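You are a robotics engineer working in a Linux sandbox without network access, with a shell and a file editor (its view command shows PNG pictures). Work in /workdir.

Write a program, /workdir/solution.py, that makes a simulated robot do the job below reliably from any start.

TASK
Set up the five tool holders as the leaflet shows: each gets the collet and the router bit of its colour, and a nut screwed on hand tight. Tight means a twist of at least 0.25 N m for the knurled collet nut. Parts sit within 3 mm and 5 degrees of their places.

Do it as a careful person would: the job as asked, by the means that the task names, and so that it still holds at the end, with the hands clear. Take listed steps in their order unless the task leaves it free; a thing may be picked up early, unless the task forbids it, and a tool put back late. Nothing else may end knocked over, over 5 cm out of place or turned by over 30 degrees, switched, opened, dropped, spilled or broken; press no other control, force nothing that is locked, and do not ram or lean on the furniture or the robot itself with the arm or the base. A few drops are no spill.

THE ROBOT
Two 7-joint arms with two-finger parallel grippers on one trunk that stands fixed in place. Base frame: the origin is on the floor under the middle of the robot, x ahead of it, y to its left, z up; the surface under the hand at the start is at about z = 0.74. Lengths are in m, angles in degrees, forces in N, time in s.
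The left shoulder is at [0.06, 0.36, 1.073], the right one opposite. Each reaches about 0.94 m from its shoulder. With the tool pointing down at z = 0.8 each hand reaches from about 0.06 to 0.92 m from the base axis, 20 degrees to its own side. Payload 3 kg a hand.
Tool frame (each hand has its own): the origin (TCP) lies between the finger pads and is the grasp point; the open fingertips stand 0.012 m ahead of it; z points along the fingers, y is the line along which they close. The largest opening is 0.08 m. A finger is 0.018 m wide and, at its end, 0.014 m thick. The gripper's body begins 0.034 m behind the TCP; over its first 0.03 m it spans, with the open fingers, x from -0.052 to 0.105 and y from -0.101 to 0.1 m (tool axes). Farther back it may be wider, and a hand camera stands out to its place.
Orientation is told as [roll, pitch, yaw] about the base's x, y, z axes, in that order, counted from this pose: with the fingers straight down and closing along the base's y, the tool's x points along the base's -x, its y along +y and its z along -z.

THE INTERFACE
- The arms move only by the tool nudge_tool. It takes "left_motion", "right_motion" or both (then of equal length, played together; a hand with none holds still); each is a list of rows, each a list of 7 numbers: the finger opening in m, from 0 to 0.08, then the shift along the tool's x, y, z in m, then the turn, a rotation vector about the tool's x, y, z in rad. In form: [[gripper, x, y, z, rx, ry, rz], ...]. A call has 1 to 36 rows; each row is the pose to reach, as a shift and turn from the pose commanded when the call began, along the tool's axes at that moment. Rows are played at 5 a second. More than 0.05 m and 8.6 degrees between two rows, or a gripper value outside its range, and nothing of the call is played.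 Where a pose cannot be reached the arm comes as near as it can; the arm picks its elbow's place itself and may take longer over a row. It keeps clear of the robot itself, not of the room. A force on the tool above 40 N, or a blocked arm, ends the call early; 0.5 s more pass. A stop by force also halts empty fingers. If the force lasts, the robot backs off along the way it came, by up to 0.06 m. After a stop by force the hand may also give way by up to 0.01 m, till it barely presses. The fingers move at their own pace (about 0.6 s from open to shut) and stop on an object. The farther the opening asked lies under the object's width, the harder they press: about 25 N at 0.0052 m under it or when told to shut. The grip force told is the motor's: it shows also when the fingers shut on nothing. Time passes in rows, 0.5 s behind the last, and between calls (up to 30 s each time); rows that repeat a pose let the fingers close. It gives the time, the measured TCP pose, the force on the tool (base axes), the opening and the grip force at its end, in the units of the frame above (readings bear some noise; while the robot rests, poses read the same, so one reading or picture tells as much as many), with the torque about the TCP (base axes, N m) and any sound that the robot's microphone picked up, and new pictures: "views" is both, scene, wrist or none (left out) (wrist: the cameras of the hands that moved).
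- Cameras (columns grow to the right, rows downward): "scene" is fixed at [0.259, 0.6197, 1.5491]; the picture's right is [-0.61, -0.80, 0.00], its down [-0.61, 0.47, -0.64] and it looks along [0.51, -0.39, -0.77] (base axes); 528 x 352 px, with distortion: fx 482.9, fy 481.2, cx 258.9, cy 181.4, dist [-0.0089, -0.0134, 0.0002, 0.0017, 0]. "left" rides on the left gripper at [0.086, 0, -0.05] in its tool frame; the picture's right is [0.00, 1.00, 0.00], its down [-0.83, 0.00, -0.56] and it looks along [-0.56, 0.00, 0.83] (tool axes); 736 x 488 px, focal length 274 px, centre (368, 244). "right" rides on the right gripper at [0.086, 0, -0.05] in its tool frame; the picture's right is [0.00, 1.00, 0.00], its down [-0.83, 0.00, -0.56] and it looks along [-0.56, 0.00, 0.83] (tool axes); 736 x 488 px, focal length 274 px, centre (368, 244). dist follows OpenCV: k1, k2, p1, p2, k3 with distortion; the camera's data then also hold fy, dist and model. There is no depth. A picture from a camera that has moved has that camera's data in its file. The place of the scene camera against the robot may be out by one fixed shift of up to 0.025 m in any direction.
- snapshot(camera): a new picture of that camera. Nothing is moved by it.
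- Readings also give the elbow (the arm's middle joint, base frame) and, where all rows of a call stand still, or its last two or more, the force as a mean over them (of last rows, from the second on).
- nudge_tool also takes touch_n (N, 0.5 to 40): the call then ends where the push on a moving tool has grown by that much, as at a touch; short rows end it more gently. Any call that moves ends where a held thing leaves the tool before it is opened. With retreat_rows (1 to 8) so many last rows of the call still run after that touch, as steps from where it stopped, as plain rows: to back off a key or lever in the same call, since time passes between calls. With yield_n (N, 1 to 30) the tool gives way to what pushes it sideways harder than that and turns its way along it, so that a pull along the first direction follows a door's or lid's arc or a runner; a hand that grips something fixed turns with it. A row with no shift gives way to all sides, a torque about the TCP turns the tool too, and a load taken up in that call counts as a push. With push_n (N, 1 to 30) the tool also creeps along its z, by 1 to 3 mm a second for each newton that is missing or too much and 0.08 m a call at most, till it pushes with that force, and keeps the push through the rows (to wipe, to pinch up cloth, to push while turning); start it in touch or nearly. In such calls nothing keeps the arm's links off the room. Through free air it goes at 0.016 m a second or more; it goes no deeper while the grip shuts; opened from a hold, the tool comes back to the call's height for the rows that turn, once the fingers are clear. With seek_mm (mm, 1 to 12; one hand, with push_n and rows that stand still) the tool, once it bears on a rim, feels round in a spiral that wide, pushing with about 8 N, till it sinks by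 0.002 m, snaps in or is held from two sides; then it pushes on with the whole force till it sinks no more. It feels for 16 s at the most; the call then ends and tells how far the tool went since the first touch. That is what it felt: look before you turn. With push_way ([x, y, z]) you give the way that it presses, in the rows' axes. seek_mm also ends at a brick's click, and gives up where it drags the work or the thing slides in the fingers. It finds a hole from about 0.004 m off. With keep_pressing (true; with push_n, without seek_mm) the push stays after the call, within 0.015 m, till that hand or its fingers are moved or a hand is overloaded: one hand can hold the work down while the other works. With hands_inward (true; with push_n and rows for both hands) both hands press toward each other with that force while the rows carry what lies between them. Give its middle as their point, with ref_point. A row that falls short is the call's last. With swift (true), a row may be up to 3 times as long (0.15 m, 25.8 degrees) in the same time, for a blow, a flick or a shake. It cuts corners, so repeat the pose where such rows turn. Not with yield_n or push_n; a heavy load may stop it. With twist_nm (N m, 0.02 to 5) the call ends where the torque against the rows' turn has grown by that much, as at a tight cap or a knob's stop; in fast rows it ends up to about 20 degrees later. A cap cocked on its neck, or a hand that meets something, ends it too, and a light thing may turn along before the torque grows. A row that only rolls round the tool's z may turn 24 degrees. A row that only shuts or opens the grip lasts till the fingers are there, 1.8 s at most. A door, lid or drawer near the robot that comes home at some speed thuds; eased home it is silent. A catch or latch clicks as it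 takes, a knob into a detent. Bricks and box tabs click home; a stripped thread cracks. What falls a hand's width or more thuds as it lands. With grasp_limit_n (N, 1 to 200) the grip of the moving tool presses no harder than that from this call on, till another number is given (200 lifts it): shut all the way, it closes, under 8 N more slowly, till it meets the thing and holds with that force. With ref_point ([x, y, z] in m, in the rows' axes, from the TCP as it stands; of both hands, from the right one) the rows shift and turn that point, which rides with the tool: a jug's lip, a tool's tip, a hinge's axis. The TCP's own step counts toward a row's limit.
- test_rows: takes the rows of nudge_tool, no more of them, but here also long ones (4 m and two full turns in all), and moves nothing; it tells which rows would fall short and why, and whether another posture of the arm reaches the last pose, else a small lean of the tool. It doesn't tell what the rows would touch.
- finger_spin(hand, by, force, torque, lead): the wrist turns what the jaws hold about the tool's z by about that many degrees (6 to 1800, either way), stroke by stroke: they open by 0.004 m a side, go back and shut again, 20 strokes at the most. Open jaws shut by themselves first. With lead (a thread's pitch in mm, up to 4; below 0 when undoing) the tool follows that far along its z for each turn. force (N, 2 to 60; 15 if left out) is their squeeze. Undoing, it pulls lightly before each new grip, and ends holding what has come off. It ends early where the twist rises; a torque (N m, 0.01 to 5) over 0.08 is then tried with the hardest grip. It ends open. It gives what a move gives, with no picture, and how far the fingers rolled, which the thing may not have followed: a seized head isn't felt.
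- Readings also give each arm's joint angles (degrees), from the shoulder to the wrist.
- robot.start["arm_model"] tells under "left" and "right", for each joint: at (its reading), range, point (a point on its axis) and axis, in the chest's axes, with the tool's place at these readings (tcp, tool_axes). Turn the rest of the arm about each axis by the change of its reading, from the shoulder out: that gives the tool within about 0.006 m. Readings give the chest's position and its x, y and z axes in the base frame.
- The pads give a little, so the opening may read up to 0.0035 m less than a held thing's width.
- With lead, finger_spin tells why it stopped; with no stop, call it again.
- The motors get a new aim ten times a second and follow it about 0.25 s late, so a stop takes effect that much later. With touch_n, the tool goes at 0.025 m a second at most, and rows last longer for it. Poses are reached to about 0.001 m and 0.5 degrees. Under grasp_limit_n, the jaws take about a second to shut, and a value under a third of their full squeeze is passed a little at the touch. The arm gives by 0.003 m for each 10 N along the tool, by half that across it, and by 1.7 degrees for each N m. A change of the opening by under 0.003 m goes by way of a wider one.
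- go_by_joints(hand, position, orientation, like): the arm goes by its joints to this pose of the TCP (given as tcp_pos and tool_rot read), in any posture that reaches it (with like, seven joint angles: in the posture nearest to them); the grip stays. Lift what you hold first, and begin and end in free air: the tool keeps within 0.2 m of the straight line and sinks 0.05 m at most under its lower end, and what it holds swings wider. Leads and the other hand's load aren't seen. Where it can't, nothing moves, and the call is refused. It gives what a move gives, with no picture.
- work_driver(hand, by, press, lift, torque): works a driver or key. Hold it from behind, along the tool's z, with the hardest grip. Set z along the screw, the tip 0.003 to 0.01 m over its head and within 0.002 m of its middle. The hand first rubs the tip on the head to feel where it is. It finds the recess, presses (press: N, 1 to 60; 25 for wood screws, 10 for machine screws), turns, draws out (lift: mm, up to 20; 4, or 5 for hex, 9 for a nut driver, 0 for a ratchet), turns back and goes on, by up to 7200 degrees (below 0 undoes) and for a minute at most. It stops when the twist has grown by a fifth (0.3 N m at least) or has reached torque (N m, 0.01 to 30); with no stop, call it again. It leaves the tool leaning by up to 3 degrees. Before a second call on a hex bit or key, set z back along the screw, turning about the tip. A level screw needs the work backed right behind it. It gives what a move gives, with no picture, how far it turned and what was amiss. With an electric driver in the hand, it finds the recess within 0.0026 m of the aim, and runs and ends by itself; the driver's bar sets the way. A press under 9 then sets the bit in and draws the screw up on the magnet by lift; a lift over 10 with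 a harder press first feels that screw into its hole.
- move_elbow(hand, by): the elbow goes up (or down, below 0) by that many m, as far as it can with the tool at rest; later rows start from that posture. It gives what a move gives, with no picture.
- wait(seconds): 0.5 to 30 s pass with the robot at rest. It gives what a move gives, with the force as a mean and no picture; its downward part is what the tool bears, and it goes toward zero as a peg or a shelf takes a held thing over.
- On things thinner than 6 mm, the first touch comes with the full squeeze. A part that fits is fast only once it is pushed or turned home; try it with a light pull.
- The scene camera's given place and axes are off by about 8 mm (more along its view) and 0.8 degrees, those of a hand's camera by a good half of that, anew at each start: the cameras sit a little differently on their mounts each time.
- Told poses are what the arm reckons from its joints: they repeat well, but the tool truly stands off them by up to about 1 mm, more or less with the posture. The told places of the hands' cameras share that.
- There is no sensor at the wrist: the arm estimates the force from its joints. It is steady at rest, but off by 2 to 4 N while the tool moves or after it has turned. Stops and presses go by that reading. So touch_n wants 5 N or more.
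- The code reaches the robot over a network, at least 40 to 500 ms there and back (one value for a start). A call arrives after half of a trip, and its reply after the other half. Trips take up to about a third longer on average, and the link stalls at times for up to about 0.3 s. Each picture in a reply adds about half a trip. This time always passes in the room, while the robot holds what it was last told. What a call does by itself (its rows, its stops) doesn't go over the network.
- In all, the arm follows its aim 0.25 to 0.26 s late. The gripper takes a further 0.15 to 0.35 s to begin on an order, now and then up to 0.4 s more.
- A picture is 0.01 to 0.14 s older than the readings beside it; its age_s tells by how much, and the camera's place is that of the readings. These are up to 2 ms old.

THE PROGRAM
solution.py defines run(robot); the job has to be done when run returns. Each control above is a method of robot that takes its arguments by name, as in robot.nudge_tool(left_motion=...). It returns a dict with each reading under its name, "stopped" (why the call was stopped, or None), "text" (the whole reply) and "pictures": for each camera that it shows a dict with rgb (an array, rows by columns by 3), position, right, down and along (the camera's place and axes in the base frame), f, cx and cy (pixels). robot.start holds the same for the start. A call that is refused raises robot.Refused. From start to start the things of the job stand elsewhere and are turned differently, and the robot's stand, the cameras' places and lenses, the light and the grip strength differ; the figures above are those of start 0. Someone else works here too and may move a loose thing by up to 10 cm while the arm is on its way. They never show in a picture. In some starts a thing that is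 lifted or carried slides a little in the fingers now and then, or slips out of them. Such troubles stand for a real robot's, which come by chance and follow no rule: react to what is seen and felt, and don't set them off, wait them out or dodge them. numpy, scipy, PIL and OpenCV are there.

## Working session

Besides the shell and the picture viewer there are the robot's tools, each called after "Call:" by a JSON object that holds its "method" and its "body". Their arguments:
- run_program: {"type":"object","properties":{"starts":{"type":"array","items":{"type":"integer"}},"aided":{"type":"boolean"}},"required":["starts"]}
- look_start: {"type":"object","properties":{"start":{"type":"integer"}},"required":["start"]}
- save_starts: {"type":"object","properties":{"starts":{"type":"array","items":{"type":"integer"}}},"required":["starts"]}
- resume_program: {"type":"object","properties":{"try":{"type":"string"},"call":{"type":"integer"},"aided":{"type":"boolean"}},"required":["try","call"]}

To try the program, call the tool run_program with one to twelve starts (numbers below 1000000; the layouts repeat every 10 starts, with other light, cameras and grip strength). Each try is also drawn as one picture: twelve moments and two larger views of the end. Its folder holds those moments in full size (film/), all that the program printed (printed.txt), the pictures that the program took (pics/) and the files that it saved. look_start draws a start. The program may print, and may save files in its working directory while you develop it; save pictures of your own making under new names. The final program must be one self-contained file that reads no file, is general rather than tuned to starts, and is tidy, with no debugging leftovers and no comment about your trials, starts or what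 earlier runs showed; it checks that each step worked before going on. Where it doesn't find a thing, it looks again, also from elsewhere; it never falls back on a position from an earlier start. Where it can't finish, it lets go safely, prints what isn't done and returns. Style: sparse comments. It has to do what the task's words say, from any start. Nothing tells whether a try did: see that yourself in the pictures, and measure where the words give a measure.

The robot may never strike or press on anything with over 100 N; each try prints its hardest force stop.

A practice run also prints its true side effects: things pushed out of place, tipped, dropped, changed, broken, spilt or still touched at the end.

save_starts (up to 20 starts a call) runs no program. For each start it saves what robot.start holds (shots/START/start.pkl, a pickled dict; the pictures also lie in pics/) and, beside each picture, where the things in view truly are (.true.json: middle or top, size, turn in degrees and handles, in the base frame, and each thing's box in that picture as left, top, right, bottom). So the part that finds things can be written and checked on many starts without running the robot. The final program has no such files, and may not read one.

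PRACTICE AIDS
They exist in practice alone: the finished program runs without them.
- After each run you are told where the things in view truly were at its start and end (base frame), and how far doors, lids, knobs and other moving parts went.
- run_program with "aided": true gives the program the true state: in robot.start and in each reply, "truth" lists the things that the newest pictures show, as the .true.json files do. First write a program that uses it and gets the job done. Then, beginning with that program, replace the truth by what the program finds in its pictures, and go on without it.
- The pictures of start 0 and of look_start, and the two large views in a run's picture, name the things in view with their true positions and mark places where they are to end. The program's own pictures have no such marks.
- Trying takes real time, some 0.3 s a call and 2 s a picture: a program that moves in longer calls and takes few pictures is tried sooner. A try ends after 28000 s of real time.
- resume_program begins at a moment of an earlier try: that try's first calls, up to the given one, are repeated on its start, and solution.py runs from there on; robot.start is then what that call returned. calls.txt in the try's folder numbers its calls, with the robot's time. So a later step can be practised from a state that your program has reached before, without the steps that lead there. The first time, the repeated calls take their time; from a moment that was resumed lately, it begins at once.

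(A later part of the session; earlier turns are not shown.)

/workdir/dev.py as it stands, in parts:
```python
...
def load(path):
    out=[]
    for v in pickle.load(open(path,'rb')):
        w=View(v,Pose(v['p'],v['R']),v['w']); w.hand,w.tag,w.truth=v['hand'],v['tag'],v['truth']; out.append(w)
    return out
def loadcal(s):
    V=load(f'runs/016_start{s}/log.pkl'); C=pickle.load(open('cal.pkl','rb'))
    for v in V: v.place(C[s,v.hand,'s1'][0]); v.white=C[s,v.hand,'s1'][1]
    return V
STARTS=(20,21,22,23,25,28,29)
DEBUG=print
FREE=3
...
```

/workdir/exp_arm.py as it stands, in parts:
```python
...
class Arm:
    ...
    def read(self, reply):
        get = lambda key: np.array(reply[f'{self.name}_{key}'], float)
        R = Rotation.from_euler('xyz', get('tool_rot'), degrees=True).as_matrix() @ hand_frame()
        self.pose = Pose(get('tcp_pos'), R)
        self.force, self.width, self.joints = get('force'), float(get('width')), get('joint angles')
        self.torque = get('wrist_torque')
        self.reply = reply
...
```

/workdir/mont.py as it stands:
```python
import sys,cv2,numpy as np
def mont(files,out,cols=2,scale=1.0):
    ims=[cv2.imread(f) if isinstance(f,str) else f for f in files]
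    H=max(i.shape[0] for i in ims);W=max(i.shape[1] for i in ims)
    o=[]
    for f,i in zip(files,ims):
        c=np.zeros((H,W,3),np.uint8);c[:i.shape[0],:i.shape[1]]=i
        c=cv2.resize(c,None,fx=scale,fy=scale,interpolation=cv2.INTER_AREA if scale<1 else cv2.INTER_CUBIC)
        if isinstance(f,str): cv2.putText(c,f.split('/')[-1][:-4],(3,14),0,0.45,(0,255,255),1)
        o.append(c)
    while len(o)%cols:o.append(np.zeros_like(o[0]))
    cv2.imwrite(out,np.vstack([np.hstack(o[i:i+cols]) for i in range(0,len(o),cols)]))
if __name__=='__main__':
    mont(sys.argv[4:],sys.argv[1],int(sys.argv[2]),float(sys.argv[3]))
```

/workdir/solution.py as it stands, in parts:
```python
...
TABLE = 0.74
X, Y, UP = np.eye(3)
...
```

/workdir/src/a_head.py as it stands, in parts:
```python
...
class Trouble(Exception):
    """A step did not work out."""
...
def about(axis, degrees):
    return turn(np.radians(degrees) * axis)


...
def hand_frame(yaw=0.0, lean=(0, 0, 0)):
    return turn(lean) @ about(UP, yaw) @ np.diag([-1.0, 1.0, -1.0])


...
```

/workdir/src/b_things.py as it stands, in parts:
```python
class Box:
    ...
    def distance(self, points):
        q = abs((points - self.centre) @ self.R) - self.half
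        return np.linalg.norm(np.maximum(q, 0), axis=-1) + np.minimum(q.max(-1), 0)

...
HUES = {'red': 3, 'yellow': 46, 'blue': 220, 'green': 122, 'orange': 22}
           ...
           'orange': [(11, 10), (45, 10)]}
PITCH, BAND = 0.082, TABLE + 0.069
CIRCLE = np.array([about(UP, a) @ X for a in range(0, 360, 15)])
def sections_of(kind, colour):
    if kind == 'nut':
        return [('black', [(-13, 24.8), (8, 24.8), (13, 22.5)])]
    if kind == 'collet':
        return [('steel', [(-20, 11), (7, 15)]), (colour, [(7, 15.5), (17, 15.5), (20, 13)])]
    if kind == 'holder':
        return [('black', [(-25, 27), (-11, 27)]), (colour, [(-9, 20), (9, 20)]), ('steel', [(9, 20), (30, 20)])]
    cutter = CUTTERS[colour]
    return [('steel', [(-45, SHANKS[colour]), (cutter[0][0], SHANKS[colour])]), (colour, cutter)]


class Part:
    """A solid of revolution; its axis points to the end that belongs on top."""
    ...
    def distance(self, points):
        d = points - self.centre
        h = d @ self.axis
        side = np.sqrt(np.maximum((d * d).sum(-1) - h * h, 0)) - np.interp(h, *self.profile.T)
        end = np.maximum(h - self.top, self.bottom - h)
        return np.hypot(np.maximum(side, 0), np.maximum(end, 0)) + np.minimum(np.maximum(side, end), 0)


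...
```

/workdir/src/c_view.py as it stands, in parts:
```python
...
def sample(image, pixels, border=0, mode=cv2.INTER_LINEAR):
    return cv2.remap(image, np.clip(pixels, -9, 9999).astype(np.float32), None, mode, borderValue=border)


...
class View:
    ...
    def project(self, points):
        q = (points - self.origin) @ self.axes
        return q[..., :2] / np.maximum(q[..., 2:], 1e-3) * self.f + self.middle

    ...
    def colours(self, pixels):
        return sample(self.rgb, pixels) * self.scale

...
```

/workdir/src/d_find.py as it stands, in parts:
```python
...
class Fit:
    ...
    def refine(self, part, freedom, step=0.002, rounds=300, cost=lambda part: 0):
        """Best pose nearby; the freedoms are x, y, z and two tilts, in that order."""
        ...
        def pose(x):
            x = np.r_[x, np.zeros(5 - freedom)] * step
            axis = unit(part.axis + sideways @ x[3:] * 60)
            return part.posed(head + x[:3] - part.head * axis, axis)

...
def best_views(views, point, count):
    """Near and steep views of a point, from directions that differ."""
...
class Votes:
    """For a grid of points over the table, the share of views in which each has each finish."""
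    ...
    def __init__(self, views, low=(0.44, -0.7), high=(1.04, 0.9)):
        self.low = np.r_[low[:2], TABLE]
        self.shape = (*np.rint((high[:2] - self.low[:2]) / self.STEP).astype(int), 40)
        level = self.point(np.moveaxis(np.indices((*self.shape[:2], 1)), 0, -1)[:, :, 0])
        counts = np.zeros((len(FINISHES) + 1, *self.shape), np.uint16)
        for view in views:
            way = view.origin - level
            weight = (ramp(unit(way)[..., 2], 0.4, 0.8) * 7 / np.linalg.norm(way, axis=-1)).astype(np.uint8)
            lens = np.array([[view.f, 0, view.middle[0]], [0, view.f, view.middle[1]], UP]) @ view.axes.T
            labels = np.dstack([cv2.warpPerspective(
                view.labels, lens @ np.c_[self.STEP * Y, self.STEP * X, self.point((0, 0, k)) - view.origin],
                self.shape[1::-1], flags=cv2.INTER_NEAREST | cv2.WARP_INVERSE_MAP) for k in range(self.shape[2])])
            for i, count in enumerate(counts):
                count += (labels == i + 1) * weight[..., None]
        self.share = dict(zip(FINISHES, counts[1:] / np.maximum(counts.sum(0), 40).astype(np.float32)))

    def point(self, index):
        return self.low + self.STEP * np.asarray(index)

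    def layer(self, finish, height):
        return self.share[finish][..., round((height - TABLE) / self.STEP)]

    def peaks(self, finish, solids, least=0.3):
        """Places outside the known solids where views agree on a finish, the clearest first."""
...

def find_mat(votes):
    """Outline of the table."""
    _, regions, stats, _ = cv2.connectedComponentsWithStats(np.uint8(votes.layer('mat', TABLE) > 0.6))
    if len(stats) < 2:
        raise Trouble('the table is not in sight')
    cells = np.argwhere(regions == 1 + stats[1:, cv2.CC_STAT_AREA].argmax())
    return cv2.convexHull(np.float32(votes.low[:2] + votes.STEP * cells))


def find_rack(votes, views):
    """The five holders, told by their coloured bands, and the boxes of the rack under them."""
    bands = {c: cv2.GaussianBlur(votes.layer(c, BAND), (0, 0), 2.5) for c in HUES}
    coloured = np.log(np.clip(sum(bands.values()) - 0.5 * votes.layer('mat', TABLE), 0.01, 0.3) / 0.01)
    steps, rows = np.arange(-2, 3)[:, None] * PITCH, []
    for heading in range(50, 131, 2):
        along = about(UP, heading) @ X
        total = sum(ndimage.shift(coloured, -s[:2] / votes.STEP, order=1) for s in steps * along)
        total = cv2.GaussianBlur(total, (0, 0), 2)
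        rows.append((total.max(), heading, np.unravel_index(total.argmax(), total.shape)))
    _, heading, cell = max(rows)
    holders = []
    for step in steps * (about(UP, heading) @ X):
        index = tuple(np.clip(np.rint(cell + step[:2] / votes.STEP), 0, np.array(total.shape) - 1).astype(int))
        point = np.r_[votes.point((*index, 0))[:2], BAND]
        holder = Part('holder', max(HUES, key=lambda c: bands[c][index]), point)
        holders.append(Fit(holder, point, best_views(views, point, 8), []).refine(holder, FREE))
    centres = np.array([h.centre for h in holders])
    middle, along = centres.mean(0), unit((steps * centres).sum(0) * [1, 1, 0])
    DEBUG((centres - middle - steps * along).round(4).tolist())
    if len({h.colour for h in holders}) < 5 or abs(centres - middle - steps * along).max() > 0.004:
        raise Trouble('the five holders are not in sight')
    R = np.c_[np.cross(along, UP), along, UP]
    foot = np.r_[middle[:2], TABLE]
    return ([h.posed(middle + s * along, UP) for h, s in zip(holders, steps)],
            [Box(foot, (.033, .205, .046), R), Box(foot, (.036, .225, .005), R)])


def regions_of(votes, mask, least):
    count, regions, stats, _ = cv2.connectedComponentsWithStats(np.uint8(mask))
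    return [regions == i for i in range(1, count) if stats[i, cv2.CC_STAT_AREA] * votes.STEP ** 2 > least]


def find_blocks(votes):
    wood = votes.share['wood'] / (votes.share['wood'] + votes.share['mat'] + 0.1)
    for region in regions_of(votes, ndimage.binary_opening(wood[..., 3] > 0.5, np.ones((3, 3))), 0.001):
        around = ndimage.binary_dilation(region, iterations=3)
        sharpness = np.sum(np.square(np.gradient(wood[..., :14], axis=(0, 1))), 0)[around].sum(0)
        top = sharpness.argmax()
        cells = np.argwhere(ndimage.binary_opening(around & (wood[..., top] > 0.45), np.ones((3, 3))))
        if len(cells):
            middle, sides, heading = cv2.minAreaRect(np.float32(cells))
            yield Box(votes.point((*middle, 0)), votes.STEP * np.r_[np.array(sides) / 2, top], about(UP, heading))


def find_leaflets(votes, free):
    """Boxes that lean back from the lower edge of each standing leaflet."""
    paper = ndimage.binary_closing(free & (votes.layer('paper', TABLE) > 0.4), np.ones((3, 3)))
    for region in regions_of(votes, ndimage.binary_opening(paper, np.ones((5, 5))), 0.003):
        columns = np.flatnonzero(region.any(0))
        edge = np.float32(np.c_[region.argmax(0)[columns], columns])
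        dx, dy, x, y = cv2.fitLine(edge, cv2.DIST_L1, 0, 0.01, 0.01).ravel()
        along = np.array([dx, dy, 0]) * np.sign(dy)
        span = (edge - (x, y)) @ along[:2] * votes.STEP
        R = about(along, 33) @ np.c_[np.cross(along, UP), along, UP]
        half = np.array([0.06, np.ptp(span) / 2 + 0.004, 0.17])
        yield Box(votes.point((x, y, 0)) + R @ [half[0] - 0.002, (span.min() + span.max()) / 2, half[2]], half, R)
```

View /workdir/v/a.png

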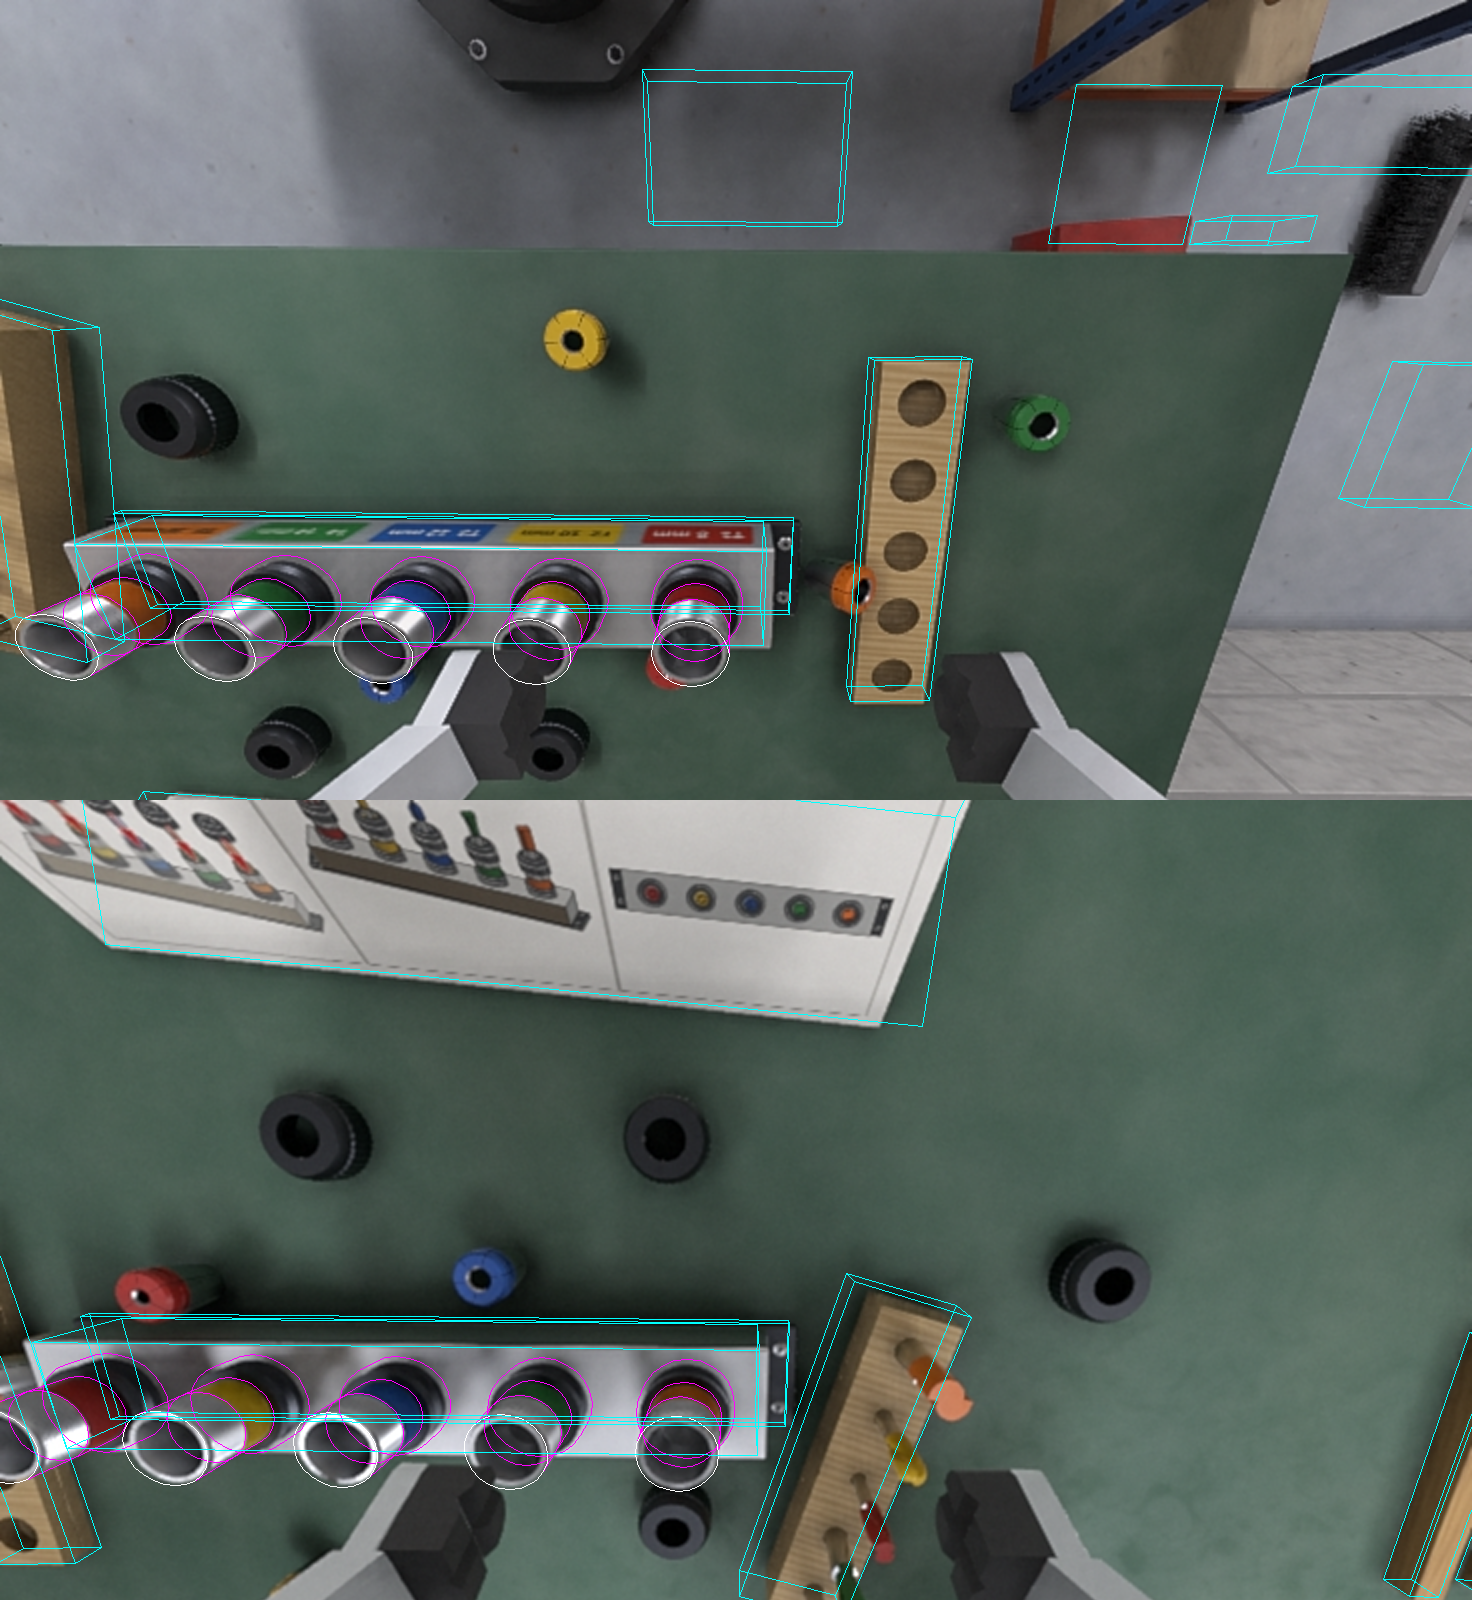

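```bash
cd /workdir; python3 - <<'E'
s=open('src/d_find.py').read()
a=s.index("def find_mat"); b=s.index("def find_rack")
s=s[:a]+'''def find_mat(votes):
    """Outline of the table."""
    _, regions, stats, _ = cv2.connectedComponentsWithStats(np.uint8(votes.layer('mat', TABLE) > 0.6))
    if len(stats) < 2:
        raise Trouble('the table is not in sight')
    cells = np.argwhere(regions == 1 + stats[1:, cv2.CC_STAT_AREA].argmax())
    middle, sides, heading = cv2.minAreaRect(np.float32(cells))
    return Box(votes.point((*middle, 0)), np.r_[votes.STEP * np.array(sides) / 2, 1], about(UP, heading))


'''+s[b:]
a=s.index("def find_blocks"); b=s.index("def find_leaflets")
s=s[:a]+'''def find_blocks(votes, free):
    """Boxes around the wooden things; each ends at the height where views begin to see past it."""
    wood = (votes.share['wood'] > 0.25) & (votes.share['mat'] < 0.12)
    wood = ndimage.binary_opening(ndimage.binary_closing(wood, np.ones((5, 5, 1))), np.ones((3, 3, 1)))
    for region in regions_of(votes, wood[..., 3] & free, 0.001):
        areas = wood[region].mean(0)
        DEBUG(areas[:14].round(2)) if region.sum()>500 else 0
        top = np.flatnonzero(areas > 0.85).max()
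        middle, sides, heading = cv2.minAreaRect(np.float32(np.argwhere(region)))
        yield Box(votes.point((*middle, 0)), votes.STEP * np.r_[np.array(sides) / 2, top], about(UP, heading))


'''+s[b:]
s=s.replace("        level = self.point(np","        self.level = level = self.point(np").replace("refine(holder, FREE)","refine(holder, 2)").replace("(.033, .205, .046)","(.033, .209, .046)").replace("    DEBUG((centres - middle - steps * along).round(4).tolist())\n","")
open('src/d_find.py','w').write(s)
s=open('src/b_things.py').read()
s=s.replace("TABLE + 0.069","TABLE + 0.071").replace("[(-25, 27), (-11, 27)]","[(-25, 26), (-10, 26)]").replace("(30, 20)]","(28, 20)]")
open('src/b_things.py','w').write(s)
E
cat > t11.py <<'E'
from dev import *
S={}
for s in STARTS:
  for tag in ('s1','s2'):
    V=[v for v in loadcal(s) if v.tag==tag]
    t=time.time(); [v.labels for v in V]; t0=time.time(); W=Votes(V); t1=time.time(); mat=find_mat(W); H,rack=find_rack(W,V); t2=time.time()
    print(s,H[2].centre,rack[0].R[0,1].round(4),round(t0-t,1),round(t1-t0,1),round(t2-t1,1))
    on=mat.distance(W.level)<-.01
    B=list(find_blocks(W,on))
    for b in B:
        if b.half[:2].min()>.018 and tag=='s1': print('  ',b.centre,b.half*[2,2,1],np.degrees(np.arctan2(b.R[1,0],b.R[0,0])).round(1))
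    L=list(find_leaflets(W,on&(rack[0].distance(W.level)>.04)))
    pk={c:[(p,q) for p,q in W.peaks(c,H+rack+B+L) if mat.distance(p)<0] for c in [*HUES,'black']}
    S[s,tag]=(mat,H,rack,B,L,pk)
pickle.dump(S,open('scene.pkl','wb'))
E
export OPENBLAS_NUM_THREADS=1; python3 t11.py
```

```text
20 [0.719  0.1593 0.811 ] -0.0014 3.1 1.9 1.1
[0.88 0.91 0.96 1.   0.99 0.97 0.94 0.91 0.87 0.8  0.74 0.65 0.57 0.5 ]
[0.93 0.99 1.   1.   1.   0.89 0.81 0.64 0.53 0.36 0.29 0.17 0.09 0.  ]
   [ 0.6945 -0.1167  0.74  ] [0.0646 0.2283 0.032 ] 87.8
   [0.7   0.454 0.74 ] [0.24  0.052 0.02 ] 0.0
   [ 0.972 -0.592  0.74 ] [0.048 0.04  0.016] 90.0
20 [0.7189 0.1592 0.811 ] -0.0015 2.3 1.4 1.1
[0.88 0.92 0.96 1.   0.98 0.95 0.91 0.88 0.84 0.78 0.7  0.63 0.55 0.46]
[0.95 0.97 0.99 1.   0.96 0.89 0.79 0.66 0.55 0.44 0.34 0.2  0.13 0.07]
21 [0.7203 0.1092 0.811 ] 0.0015 2.2 1.8 1.2
[0.9  0.94 0.97 1.   0.98 0.98 0.97 0.95 0.9  0.83 0.75 0.69 0.64 0.59]
[0.92 0.98 0.99 1.   0.97 0.87 0.76 0.6  0.51 0.42 0.35 0.18 0.06 0.02]
   [ 0.6664 -0.1567  0.74  ] [0.0615 0.228  0.032 ] 74.1
   [0.702 0.404 0.74 ] [0.056 0.244 0.02 ] 90.0
   [ 0.974 -0.644  0.74 ] [0.064 0.044 0.012] 90.0
21 [0.7204 0.1096 0.811 ] 0.0022 2.2 1.4 1.1
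[0.93 0.96 0.98 1.   0.98 0.97 0.95 0.93 0.89 0.83 0.74 0.67 0.57 0.49]
[0.88 0.98 0.99 1.   0.99 0.86 0.74 0.6  0.51 0.41 0.33 0.18 0.08 0.02]
22 [0.7179 0.11   0.811 ] -0.0027 2.3 1.8 1.0
[0.91 1.   1.   1.   0.99 0.98 0.8  0.69 0.51 0.37 0.21 0.   0.   0.  ]
[0.84 0.93 0.97 1.   0.99 0.97 0.96 0.94 0.93 0.84 0.77 0.68 0.56 0.49]
   [0.7   0.404 0.74 ] [0.048 0.24  0.02 ] 90.0
   [ 0.7285 -0.1973  0.74  ] [0.2269 0.0548 0.032 ] 9.1
   [ 0.978 -0.636  0.74 ] [0.056 0.044 0.016] 90.0
22 [0.7182 0.11   0.811 ] -0.0021 2.3 9.0 1.1
[0.9  1.   1.   1.   0.99 0.99 0.81 0.7  0.54 0.37 0.22 0.   0.   0.  ]
[0.84 0.92 0.97 1.   0.99 0.97 0.96 0.95 0.93 0.86 0.76 0.66 0.56 0.44]
23 [0.7704 0.1603 0.811 ] 0.0014 2.7 2.2 1.1
[0.88 0.93 0.96 1.   0.99 0.97 0.97 0.95 0.91 0.82 0.72 0.62 0.54 0.46]
[0.89 0.95 0.95 1.   0.99 0.94 0.77 0.62 0.51 0.37 0.17 0.07 0.06 0.  ]
   [ 0.7124 -0.1656  0.74  ] [0.0603 0.2237 0.032 ] 73.8
   [0.752 0.456 0.74 ] [0.24  0.056 0.02 ] 0.0
23 [0.7704 0.1604 0.811 ] 0.0001 2.2 1.2 1.3
[0.89 0.95 0.98 1.   0.98 0.97 0.96 0.93 0.88 0.77 0.65 0.55 0.43 0.34]
[0.88 0.94 0.94 1.   1.   0.93 0.74 0.61 0.49 0.38 0.15 0.08 0.06 0.  ]
25 [0.7198 0.2096 0.811 ] 0.0005 2.2 3.1 1.1
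[0.96 0.98 0.99 1.   0.99 0.98 0.81 0.7  0.61 0.45 0.37 0.25 0.17 0.  ]
[0.86 0.97 0.98 1.   1.   0.99 0.98 0.97 0.91 0.84 0.78 0.7  0.62 0.57]
   [0.702 0.502 0.74 ] [0.052 0.244 0.02 ] 90.0
   [ 0.704 -0.076  0.74 ] [0.056 0.224 0.032] 90.0
   [ 0.986 -0.654  0.74 ] [0.068 0.076 0.02 ] 90.0
   [ 0.965 -0.537  0.74 ] [0.0453 0.0481 0.016 ] 45.0
25 [0.72   0.2094 0.811 ] -0.0004 2.1 1.3 1.1
[0.96 0.98 0.97 1.   0.97 0.95 0.8  0.7  0.61 0.46 0.36 0.28 0.19 0.  ]
[0.85 0.95 0.98 1.   0.99 0.98 0.96 0.95 0.88 0.82 0.73 0.62 0.53 0.47]Traceback (most recent call last):
  File "/workdir/t11.py", line 6, in <module>
    t=time.time(); [v.labels for v in V]; t0=time.time(); W=Votes(V); t1=time.time(); mat=find_mat(W); H,rack=find_rack(W,V); t2=time.time()
                                                                                                              ~~~~~~~~~^^^^^
  File "/workdir/src/d_find.py", line 213, in find_rack
    raise Trouble('the five holders are not in sight')
dev.Trouble: the five holders are not in sight
```

```bash
cd /workdir; cat > t12.py <<'E'
from dev import *
RACK={0:(.72,.16),1:(.72,.11),2:(.72,.11),3:(.77,.16),5:(.72,.21),8:(.72,.01),9:(.72,.21)}
ims=[]
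for s in STARTS:
    V=[v for v in loadcal(s) if v.tag=='s1']
    out=[]
    for k in range(-2,3):
        p=np.array([*RACK[s%10],.839])+[0,k*.082,0]
        g=np.arange(-60,61)*.0005
        P=p+g[:,None,None]*X+g[None,:,None]*Y
        vs=best_views(V,p,10)
        st=np.array([v.colours(v.project(P)) for v in vs])
        m=np.log(st.mean(-1)+.3).mean(0)
        ims.append(cv2.cvtColor(np.uint8(np.clip((np.exp(m)-.3)*85,0,255)),8))
        r=np.hypot(*np.meshgrid(g,g))[14:-14,14:-14]
        ker=np.exp(-((r-.018)/.0016)**2); k2=np.exp(-((r-.018)/.0035)**2); ker=ker/ker.sum()-k2/k2.sum()
        R=cv2.matchTemplate(m.astype(np.float32),ker.astype(np.float32),cv2.TM_CCORR)
        i=np.unravel_index(R.argmax(),R.shape); out.append(((np.array(i)-14)*.5).tolist()+[round(float(R.max()),2)])
    print(s,out)
mont(ims,'v/a.png',10,1.2)
E
python3 t12.py
```

```text
20 [[-1.0, -1.0, 0.09], [-1.0, -1.5, 0.11], [-0.5, -1.0, 0.07], [-1.0, -1.5, 0.12], [-0.5, -2.0, 0.07]]
21 [[0.5, -1.0, 0.11], [1.0, -1.0, 0.14], [1.0, -1.0, 0.12], [1.0, -0.5, 0.15], [1.0, -1.0, 0.15]]
22 [[-1.5, 2.5, 0.09], [-3.0, -1.5, 0.08], [-3.0, -1.5, 0.07], [-2.5, -1.0, 0.1], [-2.5, -1.0, 0.11]]
23 [[0.0, -0.5, 0.13], [0.0, 0.0, 0.12], [0.0, 0.0, 0.13], [0.5, 0.5, 0.15], [1.0, 0.5, 0.11]]
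25 [[-0.5, -0.5, 0.11], [-1.0, 0.0, 0.09], [0.0, -1.0, 0.1], [0.5, -0.5, 0.14], [0.5, -0.5, 0.11]]
28 [[0.5, -0.5, 0.11], [1.0, 0.0, 0.1], [0.0, 0.0, 0.09], [0.0, 0.0, 0.08], [0.5, 1.0, 0.08]]
29 [[1.0, -0.5, 0.1], [1.0, 0.5, 0.08], [1.5, 0.5, 0.1], [0.5, 1.0, 0.11], [1.0, 0.5, 0.08]]
```

View /workdir/v/a.png

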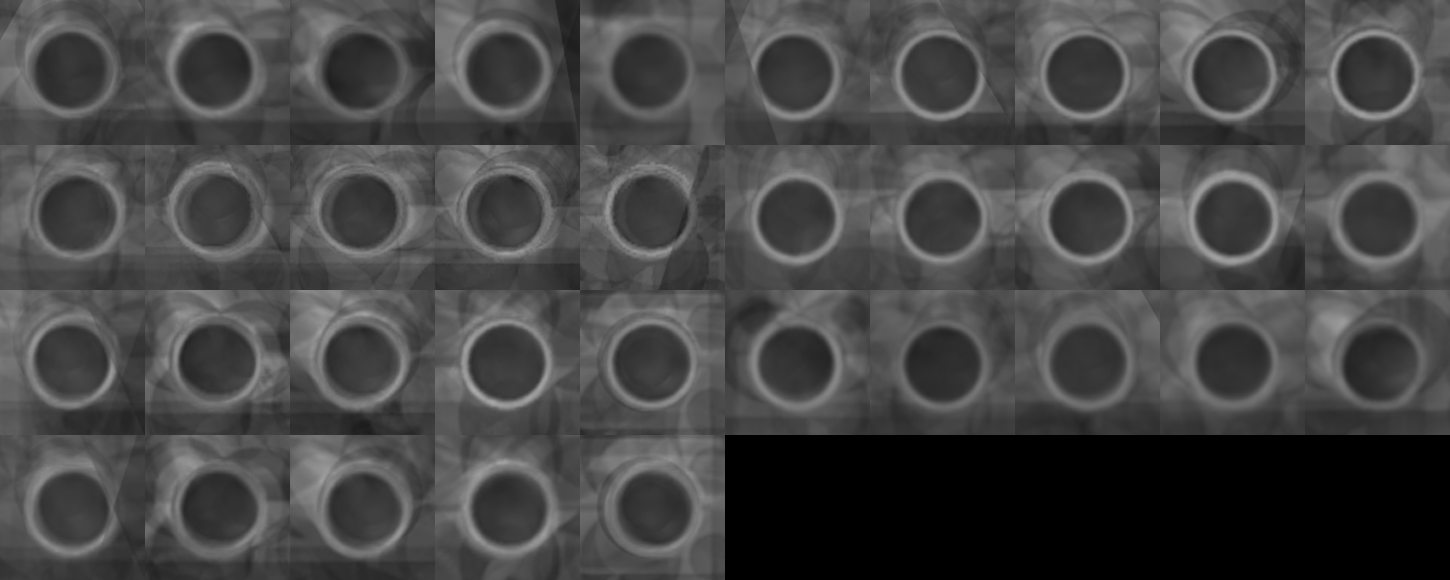

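```bash
cd /workdir; cat > t13.py <<'E'
from dev import *
for s in (22,23,20):
    V=[v for v in loadcal(s) if v.tag=='s1']
    print(s,set((v.hand,v.f,*v.middle) for v in V), V[0].picture.keys() if s==22 else '')
    for v in V:
        E=[]
        for t in v.truth:
            if t['name']=='collet' and not t['tilt']:
                c=np.array(t['centre']);h=c+.0135*UP
                if not best_views([v],h,1): continue
                lab=sample(v.labels,v.project(c+.019*UP+.011*CIRCLE)[None],0,0)[0]; k=np.bincount(lab,minlength=8)[2:7].argmax()
                p=Part('collet',FINISHES[k],c); q=Fit(p,h,[v],[]).refine(p,2); E.append((q.centre-c)[:2]*1e3)
        C=np.column_stack([v.picture[k] for k in ('right','down','along')])
        if E: print(v.hand[0],v.pose.p.round(2),np.median(E,0).round(1),len(E),(v.pose.R.T@(v.picture['position']-v.pose.p)*1e3).round(1), v.picture.get('age_s'))
E
python3 t13.py
```

```text
22 {('left', 274.0, np.float64(367.5), np.float64(243.5)), ('right', 274.0, np.float64(367.5), np.float64(243.5))} dict_keys(['position', 'right', 'down', 'along', 'f', 'cx', 'cy', 'age_s', 'rgb', 'p', 'R', 'w', 'hand', 'tag', 'truth', 'q'])
l [0.6  0.55 1.  ] [-1.9 -2.4] 5 [ 87.8  -0.4 -50.5] 0.045
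l [0.62 0.3  1.  ] [-2.  -1.4] 5 [ 87.4  -1.2 -50. ] 0.024
l [0.6  0.05 1.  ] [-1.3  0.2] 4 [ 87.7  -0.5 -50. ] 0.029
l [0.7 0.1 1. ] [-2.8  0.3] 4 [ 87.    1.3 -50.4] 0.038
l [0.72 0.45 1.  ] [-2.7 -0.5] 1 [ 86.3   1.2 -49.4] 0.047
l [0.7  0.15 1.  ] [-2.3 -2.1] 2 [ 85.9  -1.5 -50.2] 0.026
l [0.75 0.58 1.  ] [-2.5 -3.9] 5 [ 86.6  -1.4 -50.3] 0.04
l [0.82 0.55 1.  ] [-3.5 -2.8] 3 [ 85.6  -0.1 -50.7] 0.044
l [0.82 0.3  1.  ] [-4.4 -1.3] 4 [ 84.9   1.6 -50.7] 0.043
l [0.8  0.08 1.  ] [-3.3 -1.4] 2 [ 84.6  -0.3 -50.9] 0.026
r [ 0.6  -0.05  1.  ] [-1.5  3. ] 3 [ 87.8   1.3 -49.7] 0.042
r [ 0.7  -0.15  1.  ] [-1.8  4.6] 2 [ 86.2   0.3 -50.3] 0.052
r [ 0.8  -0.08  1.  ] [-3.6  3.7] 2 [ 86.9  -2.  -49.8] 0.057
23 {('left', 274.0, np.float64(367.5), np.float64(243.5)), ('right', 274.0, np.float64(367.5), np.float64(243.5))} 
l [0.6  0.55 1.  ] [0.8 0.3] 3 [ 85.4   0.4 -50.1] 0.03
l [0.62 0.3  1.  ] [1.4 0.9] 5 [ 85.4   0.6 -50.3] 0.051
l [0.6  0.05 1.  ] [1.7 0.5] 3 [ 85.7   0.5 -50.1] 0.04
l [0.7 0.1 1. ] [0.3 1.2] 4 [ 84.6   0.1 -49.9] 0.048
l [0.72 0.45 1.  ] [0.7 1.7] 2 [ 85.   -0.7 -50.2] 0.053
l [0.7  0.15 1.  ] [ 0.6 -0. ] 2 [ 86.8   1.  -50.2] 0.046
l [0.75 0.58 1.  ] [ 0.1 -0.1] 4 [ 86.9   0.8 -50.2] 0.054
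l [0.82 0.55 1.  ] [-0.   0.2] 2 [ 87.1  -0.5 -49.9] 0.032
l [0.82 0.3  1.  ] [0.5 1.5] 4 [ 86.8   0.3 -50.3] 0.027
l [0.8  0.08 1.  ] [0.  1.4] 2 [ 86.7   0.2 -50.6] 0.026
r [ 0.62 -0.3   1.  ] [ 0.3 -0.3] 1 [ 85.7  -0.6 -50.6] 0.034
r [ 0.6  -0.05  1.  ] [ 0.1 -0.6] 3 [ 86.   -0.8 -50.3] 0.05
r [ 0.7  -0.15  1.  ] [-0.6  0. ] 2 [ 87.1  -0.5 -50.1] 0.033
r [ 0.82 -0.3   1.  ] [-1.1  0.4] 1 [ 86.5  -0.6 -50.7] 0.024
r [ 0.8  -0.08  1.  ] [-1.3 -0.2] 2 [ 86.2  -0.7 -50.8] 0.036
20 {('left', 274.0, np.float64(367.5), np.float64(243.5)), ('right', 274.0, np.float64(367.5), np.float64(243.5))} 
l [0.6  0.55 1.  ] [-1.1 -1.7] 4 [ 86.7  -1.7 -49.9] 0.035
l [0.62 0.3  1.  ] [-0.6 -0.6] 4 [ 86.5  -0.7 -50.1] 0.041
l [0.6  0.05 1.  ] [ 0.  -0.2] 3 [ 86.7  -0.4 -50. ] 0.031
l [0.7 0.1 1. ] [-1.2 -0.2] 4 [ 87.4  -0.2 -50.2] 0.038
l [0.72 0.45 1.  ] [-1.2 -1.3] 2 [ 87.2  -0.3 -49.8] 0.045
l [0.7  0.15 1.  ] [-1.  -0.9] 2 [ 85.2  -0.6 -50.3] 0.022
l [0.75 0.58 1.  ] [-1. -2.] 4 [ 85.5  -0.8 -50.7] 0.03
l [0.82 0.55 1.  ] [-1.8 -2. ] 4 [ 85.2   0.9 -50.1] 0.033
l [0.82 0.3  1.  ] [-2.  -0.9] 5 [ 85.6   1.3 -50.5] 0.038
l [0.8  0.08 1.  ] [-1.2 -0.4] 2 [ 85.5   1.9 -50.4] 0.021
r [ 0.6  -0.05  1.  ] [-0.4  1.7] 3 [ 86.8   0.3 -50.9] 0.013
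r [ 0.7  -0.15  1.  ] [-0.   2.9] 1 [ 85.7   0.9 -50.2] 0.028
r [ 0.8  -0.08  1.  ] [-1.5  1.7] 3 [ 85.3  -1.5 -50.5] 0.035
```

```bash
cd /workdir; cat > t14.py <<'E'
from dev import *
for s in (0,1,2,3,12):
    d=pickle.load(open(f'shots/{s}/start.pkl','rb'))
    for h in ('left','right'):
        R=Rotation.from_euler('xyz',d[h+'_tool_rot'],degrees=True).as_matrix()@hand_frame(); pic=d['pictures'][h]
        print(s,h,((pic['position']-d[h+'_tcp_pos']-R@[.0862,0,-.0503])*1e3).round(1))
M=np.array([[0,-.8272,-.562],[1,0,0],[0,-.562,.8272]])
for s in (22,20):
  for v in loadcal(s):
    if v.hand=='left' and v.tag in('s1','pre','held'):
        C=np.column_stack([v.picture[k] for k in ('right','down','along')])
        t=min(v.truth,key=lambda t:np.linalg.norm(t['centre']-v.pose.p))
        print(v.tag,v.pose.p,((v.picture['position']-v.pose.p-v.pose.R@[.0862,0,-.0503])*1e3).round(1),np.degrees(Rotation.from_matrix(C@(v.pose.R@M).T).as_rotvec()).round(2), (v.pose.R.T@(t['centre']-v.pose.p)*1e3).round(1) if v.tag=='held' else '')
E
python3 t14.py
```

```text
0 left [ 0.9 -0.3  0. ]
0 right [-0.3 -0.7 -0.1]
1 left [-0.7 -1.   0.1]
1 right [-0.5  0.5 -0.1]
2 left [-0.8  0.8 -0.1]
2 right [0.9 0.2 0.3]
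3 left [ 0.5 -1.  -0.1]
3 right [-0.6 -0.1  0.1]
12 left [-0.4  0.4  0.2]
12 right [ 0.7  0.2 -0.1]
s1 [0.5999 0.5505 0.9995] [-1.6 -0.4  0.2] [ 0.17 -0.05  0.04] 
s1 [0.6192 0.2999 0.9989] [-1.3 -1.2 -0. ] [-0.1   0.01 -0.01] 
s1 [0.6002 0.05   1.0009] [-1.5 -0.5 -0.3] [-0.06  0.04 -0.04] 
s1 [0.6999 0.0997 0.9993] [-1.5  0.   0.2] [ 0.06 -0.09 -0.11] 
s1 [0.7197 0.4494 1.0016] [-1.2  0.  -0.9] [0.22 0.08 0.02] 
s1 [0.7008 0.1503 0.9978] [-1.4 -0.6 -0.2] [0.02 0.   0.06] 
s1 [0.7495 0.58   0.9998] [-1.4  0.5  0. ] [ 0.19 -0.03  0.16] 
s1 [0.8201 0.5504 0.9993] [-0.7 -0.1  0.2] [0.07 0.15 0.07] 
s1 [0.821  0.3002 0.9998] [-1.3 -1.6 -0. ] [-0.1   0.04 -0.05] 
s1 [0.8001 0.0795 1.0001] [-1.7  0.3  0.1] [0.07 0.02 0.05] 
pre [0.577  0.5195 0.8271] [-1.3 -0.1 -0.3] [0.03 0.01 0.07] 
held [0.6403 0.0981 0.9295] [-1.1 -0.3  0.1] [ 0.01  0.09 -0.02] [ 0.6  0.7 17.2]
pre [0.575  0.2419 0.8269] [-1.3 -0.3 -0.6] [-0.   -0.03  0.03] 
held [0.6392 0.1753 0.9301] [-1.1 -0.2 -0.1] [-0.01  0.05 -0.01] [ 0.2  0.7 16.8]
pre [0.5675 0.3352 0.8166] [-1.1 -0.5 -0.1] [ 0.05 -0.03 -0.  ] 
held [0.6403 0.014  0.929 ] [-1.6 -0.3 -0.2] [-0.06  0.05 -0.03] [ 0.2  0.1 14. ]
pre [0.6237 0.167  0.8182] [-1.  -0.6 -0.3] [ 0.07 -0.05  0.03] 
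held [0.6404 0.03   0.93  ] [-1.2 -0.7 -0. ] [ 0.08  0.04 -0.  ] [ 2.3 -0.7 13.4]
pre [0.5363 0.0076 0.8151] [-1.1 -0.6  0. ] [ 0.05  0.02 -0.02] 
held [0.6404 0.1463 0.9309] [-1.4 -0.9 -0.3] [ 0.04 -0.08  0.04] [ 1.7 -0.1 15.9]
s1 [0.5996 0.5505 1.0004] [-0.5 -1.7 -0.4] [ 0.24 -0.03  0.02] 
s1 [0.62   0.2995 0.9992] [-0.4 -0.7 -0.1] [-0.1   0.01 -0.05] 
s1 [0.6004 0.0496 1.0003] [-0.5 -0.4 -0.3] [-0.1   0.04 -0.1 ] 
s1 [0.6999 0.1008 0.9997] [-0.4 -1.2 -0.1] [ 0.12 -0.06 -0.19] 
s1 [0.7208 0.4498 1.0009] [ 0.2 -1.  -0.4] [ 0.26  0.05 -0.05] 
s1 [0.7011 0.1499 0.9991] [-0.4 -1.1 -0. ] [ 0.06  0.05 -0.12] 
s1 [0.7508 0.5797 0.9999] [-0.8 -0.7  0.5] [ 0.19 -0.    0.07] 
s1 [0.8199 0.5505 1.0011] [-0.6 -1.1 -0.5] [-0.04  0.1   0.08] 
s1 [0.8203 0.3003 0.9994] [-0.6 -1.3 -0. ] [-0.13  0.02 -0.11] 
s1 [0.7997 0.0805 1.0014] [-0.7 -1.9 -0.1] [-0.1   0.   -0.17] 
pre [0.5634 0.3974 0.8273] [-0.6 -0.9 -0.3] [0.07 0.05 0.  ] 
held [0.6411 0.1436 0.9292] [-1.  -1.5 -0. ] [-0.02  0.06 -0.07] [ 0.4 -0.1 16.9]
pre [0.6059 0.2359 0.8271] [-0.8 -0.6  0. ] [ 0.03 -0.01 -0.07] 
held [0.6401 0.2674 0.9305] [-0.4 -0.8 -0.5] [ 0.07  0.02 -0.03] [ 1.5  0.9 23.5]
```

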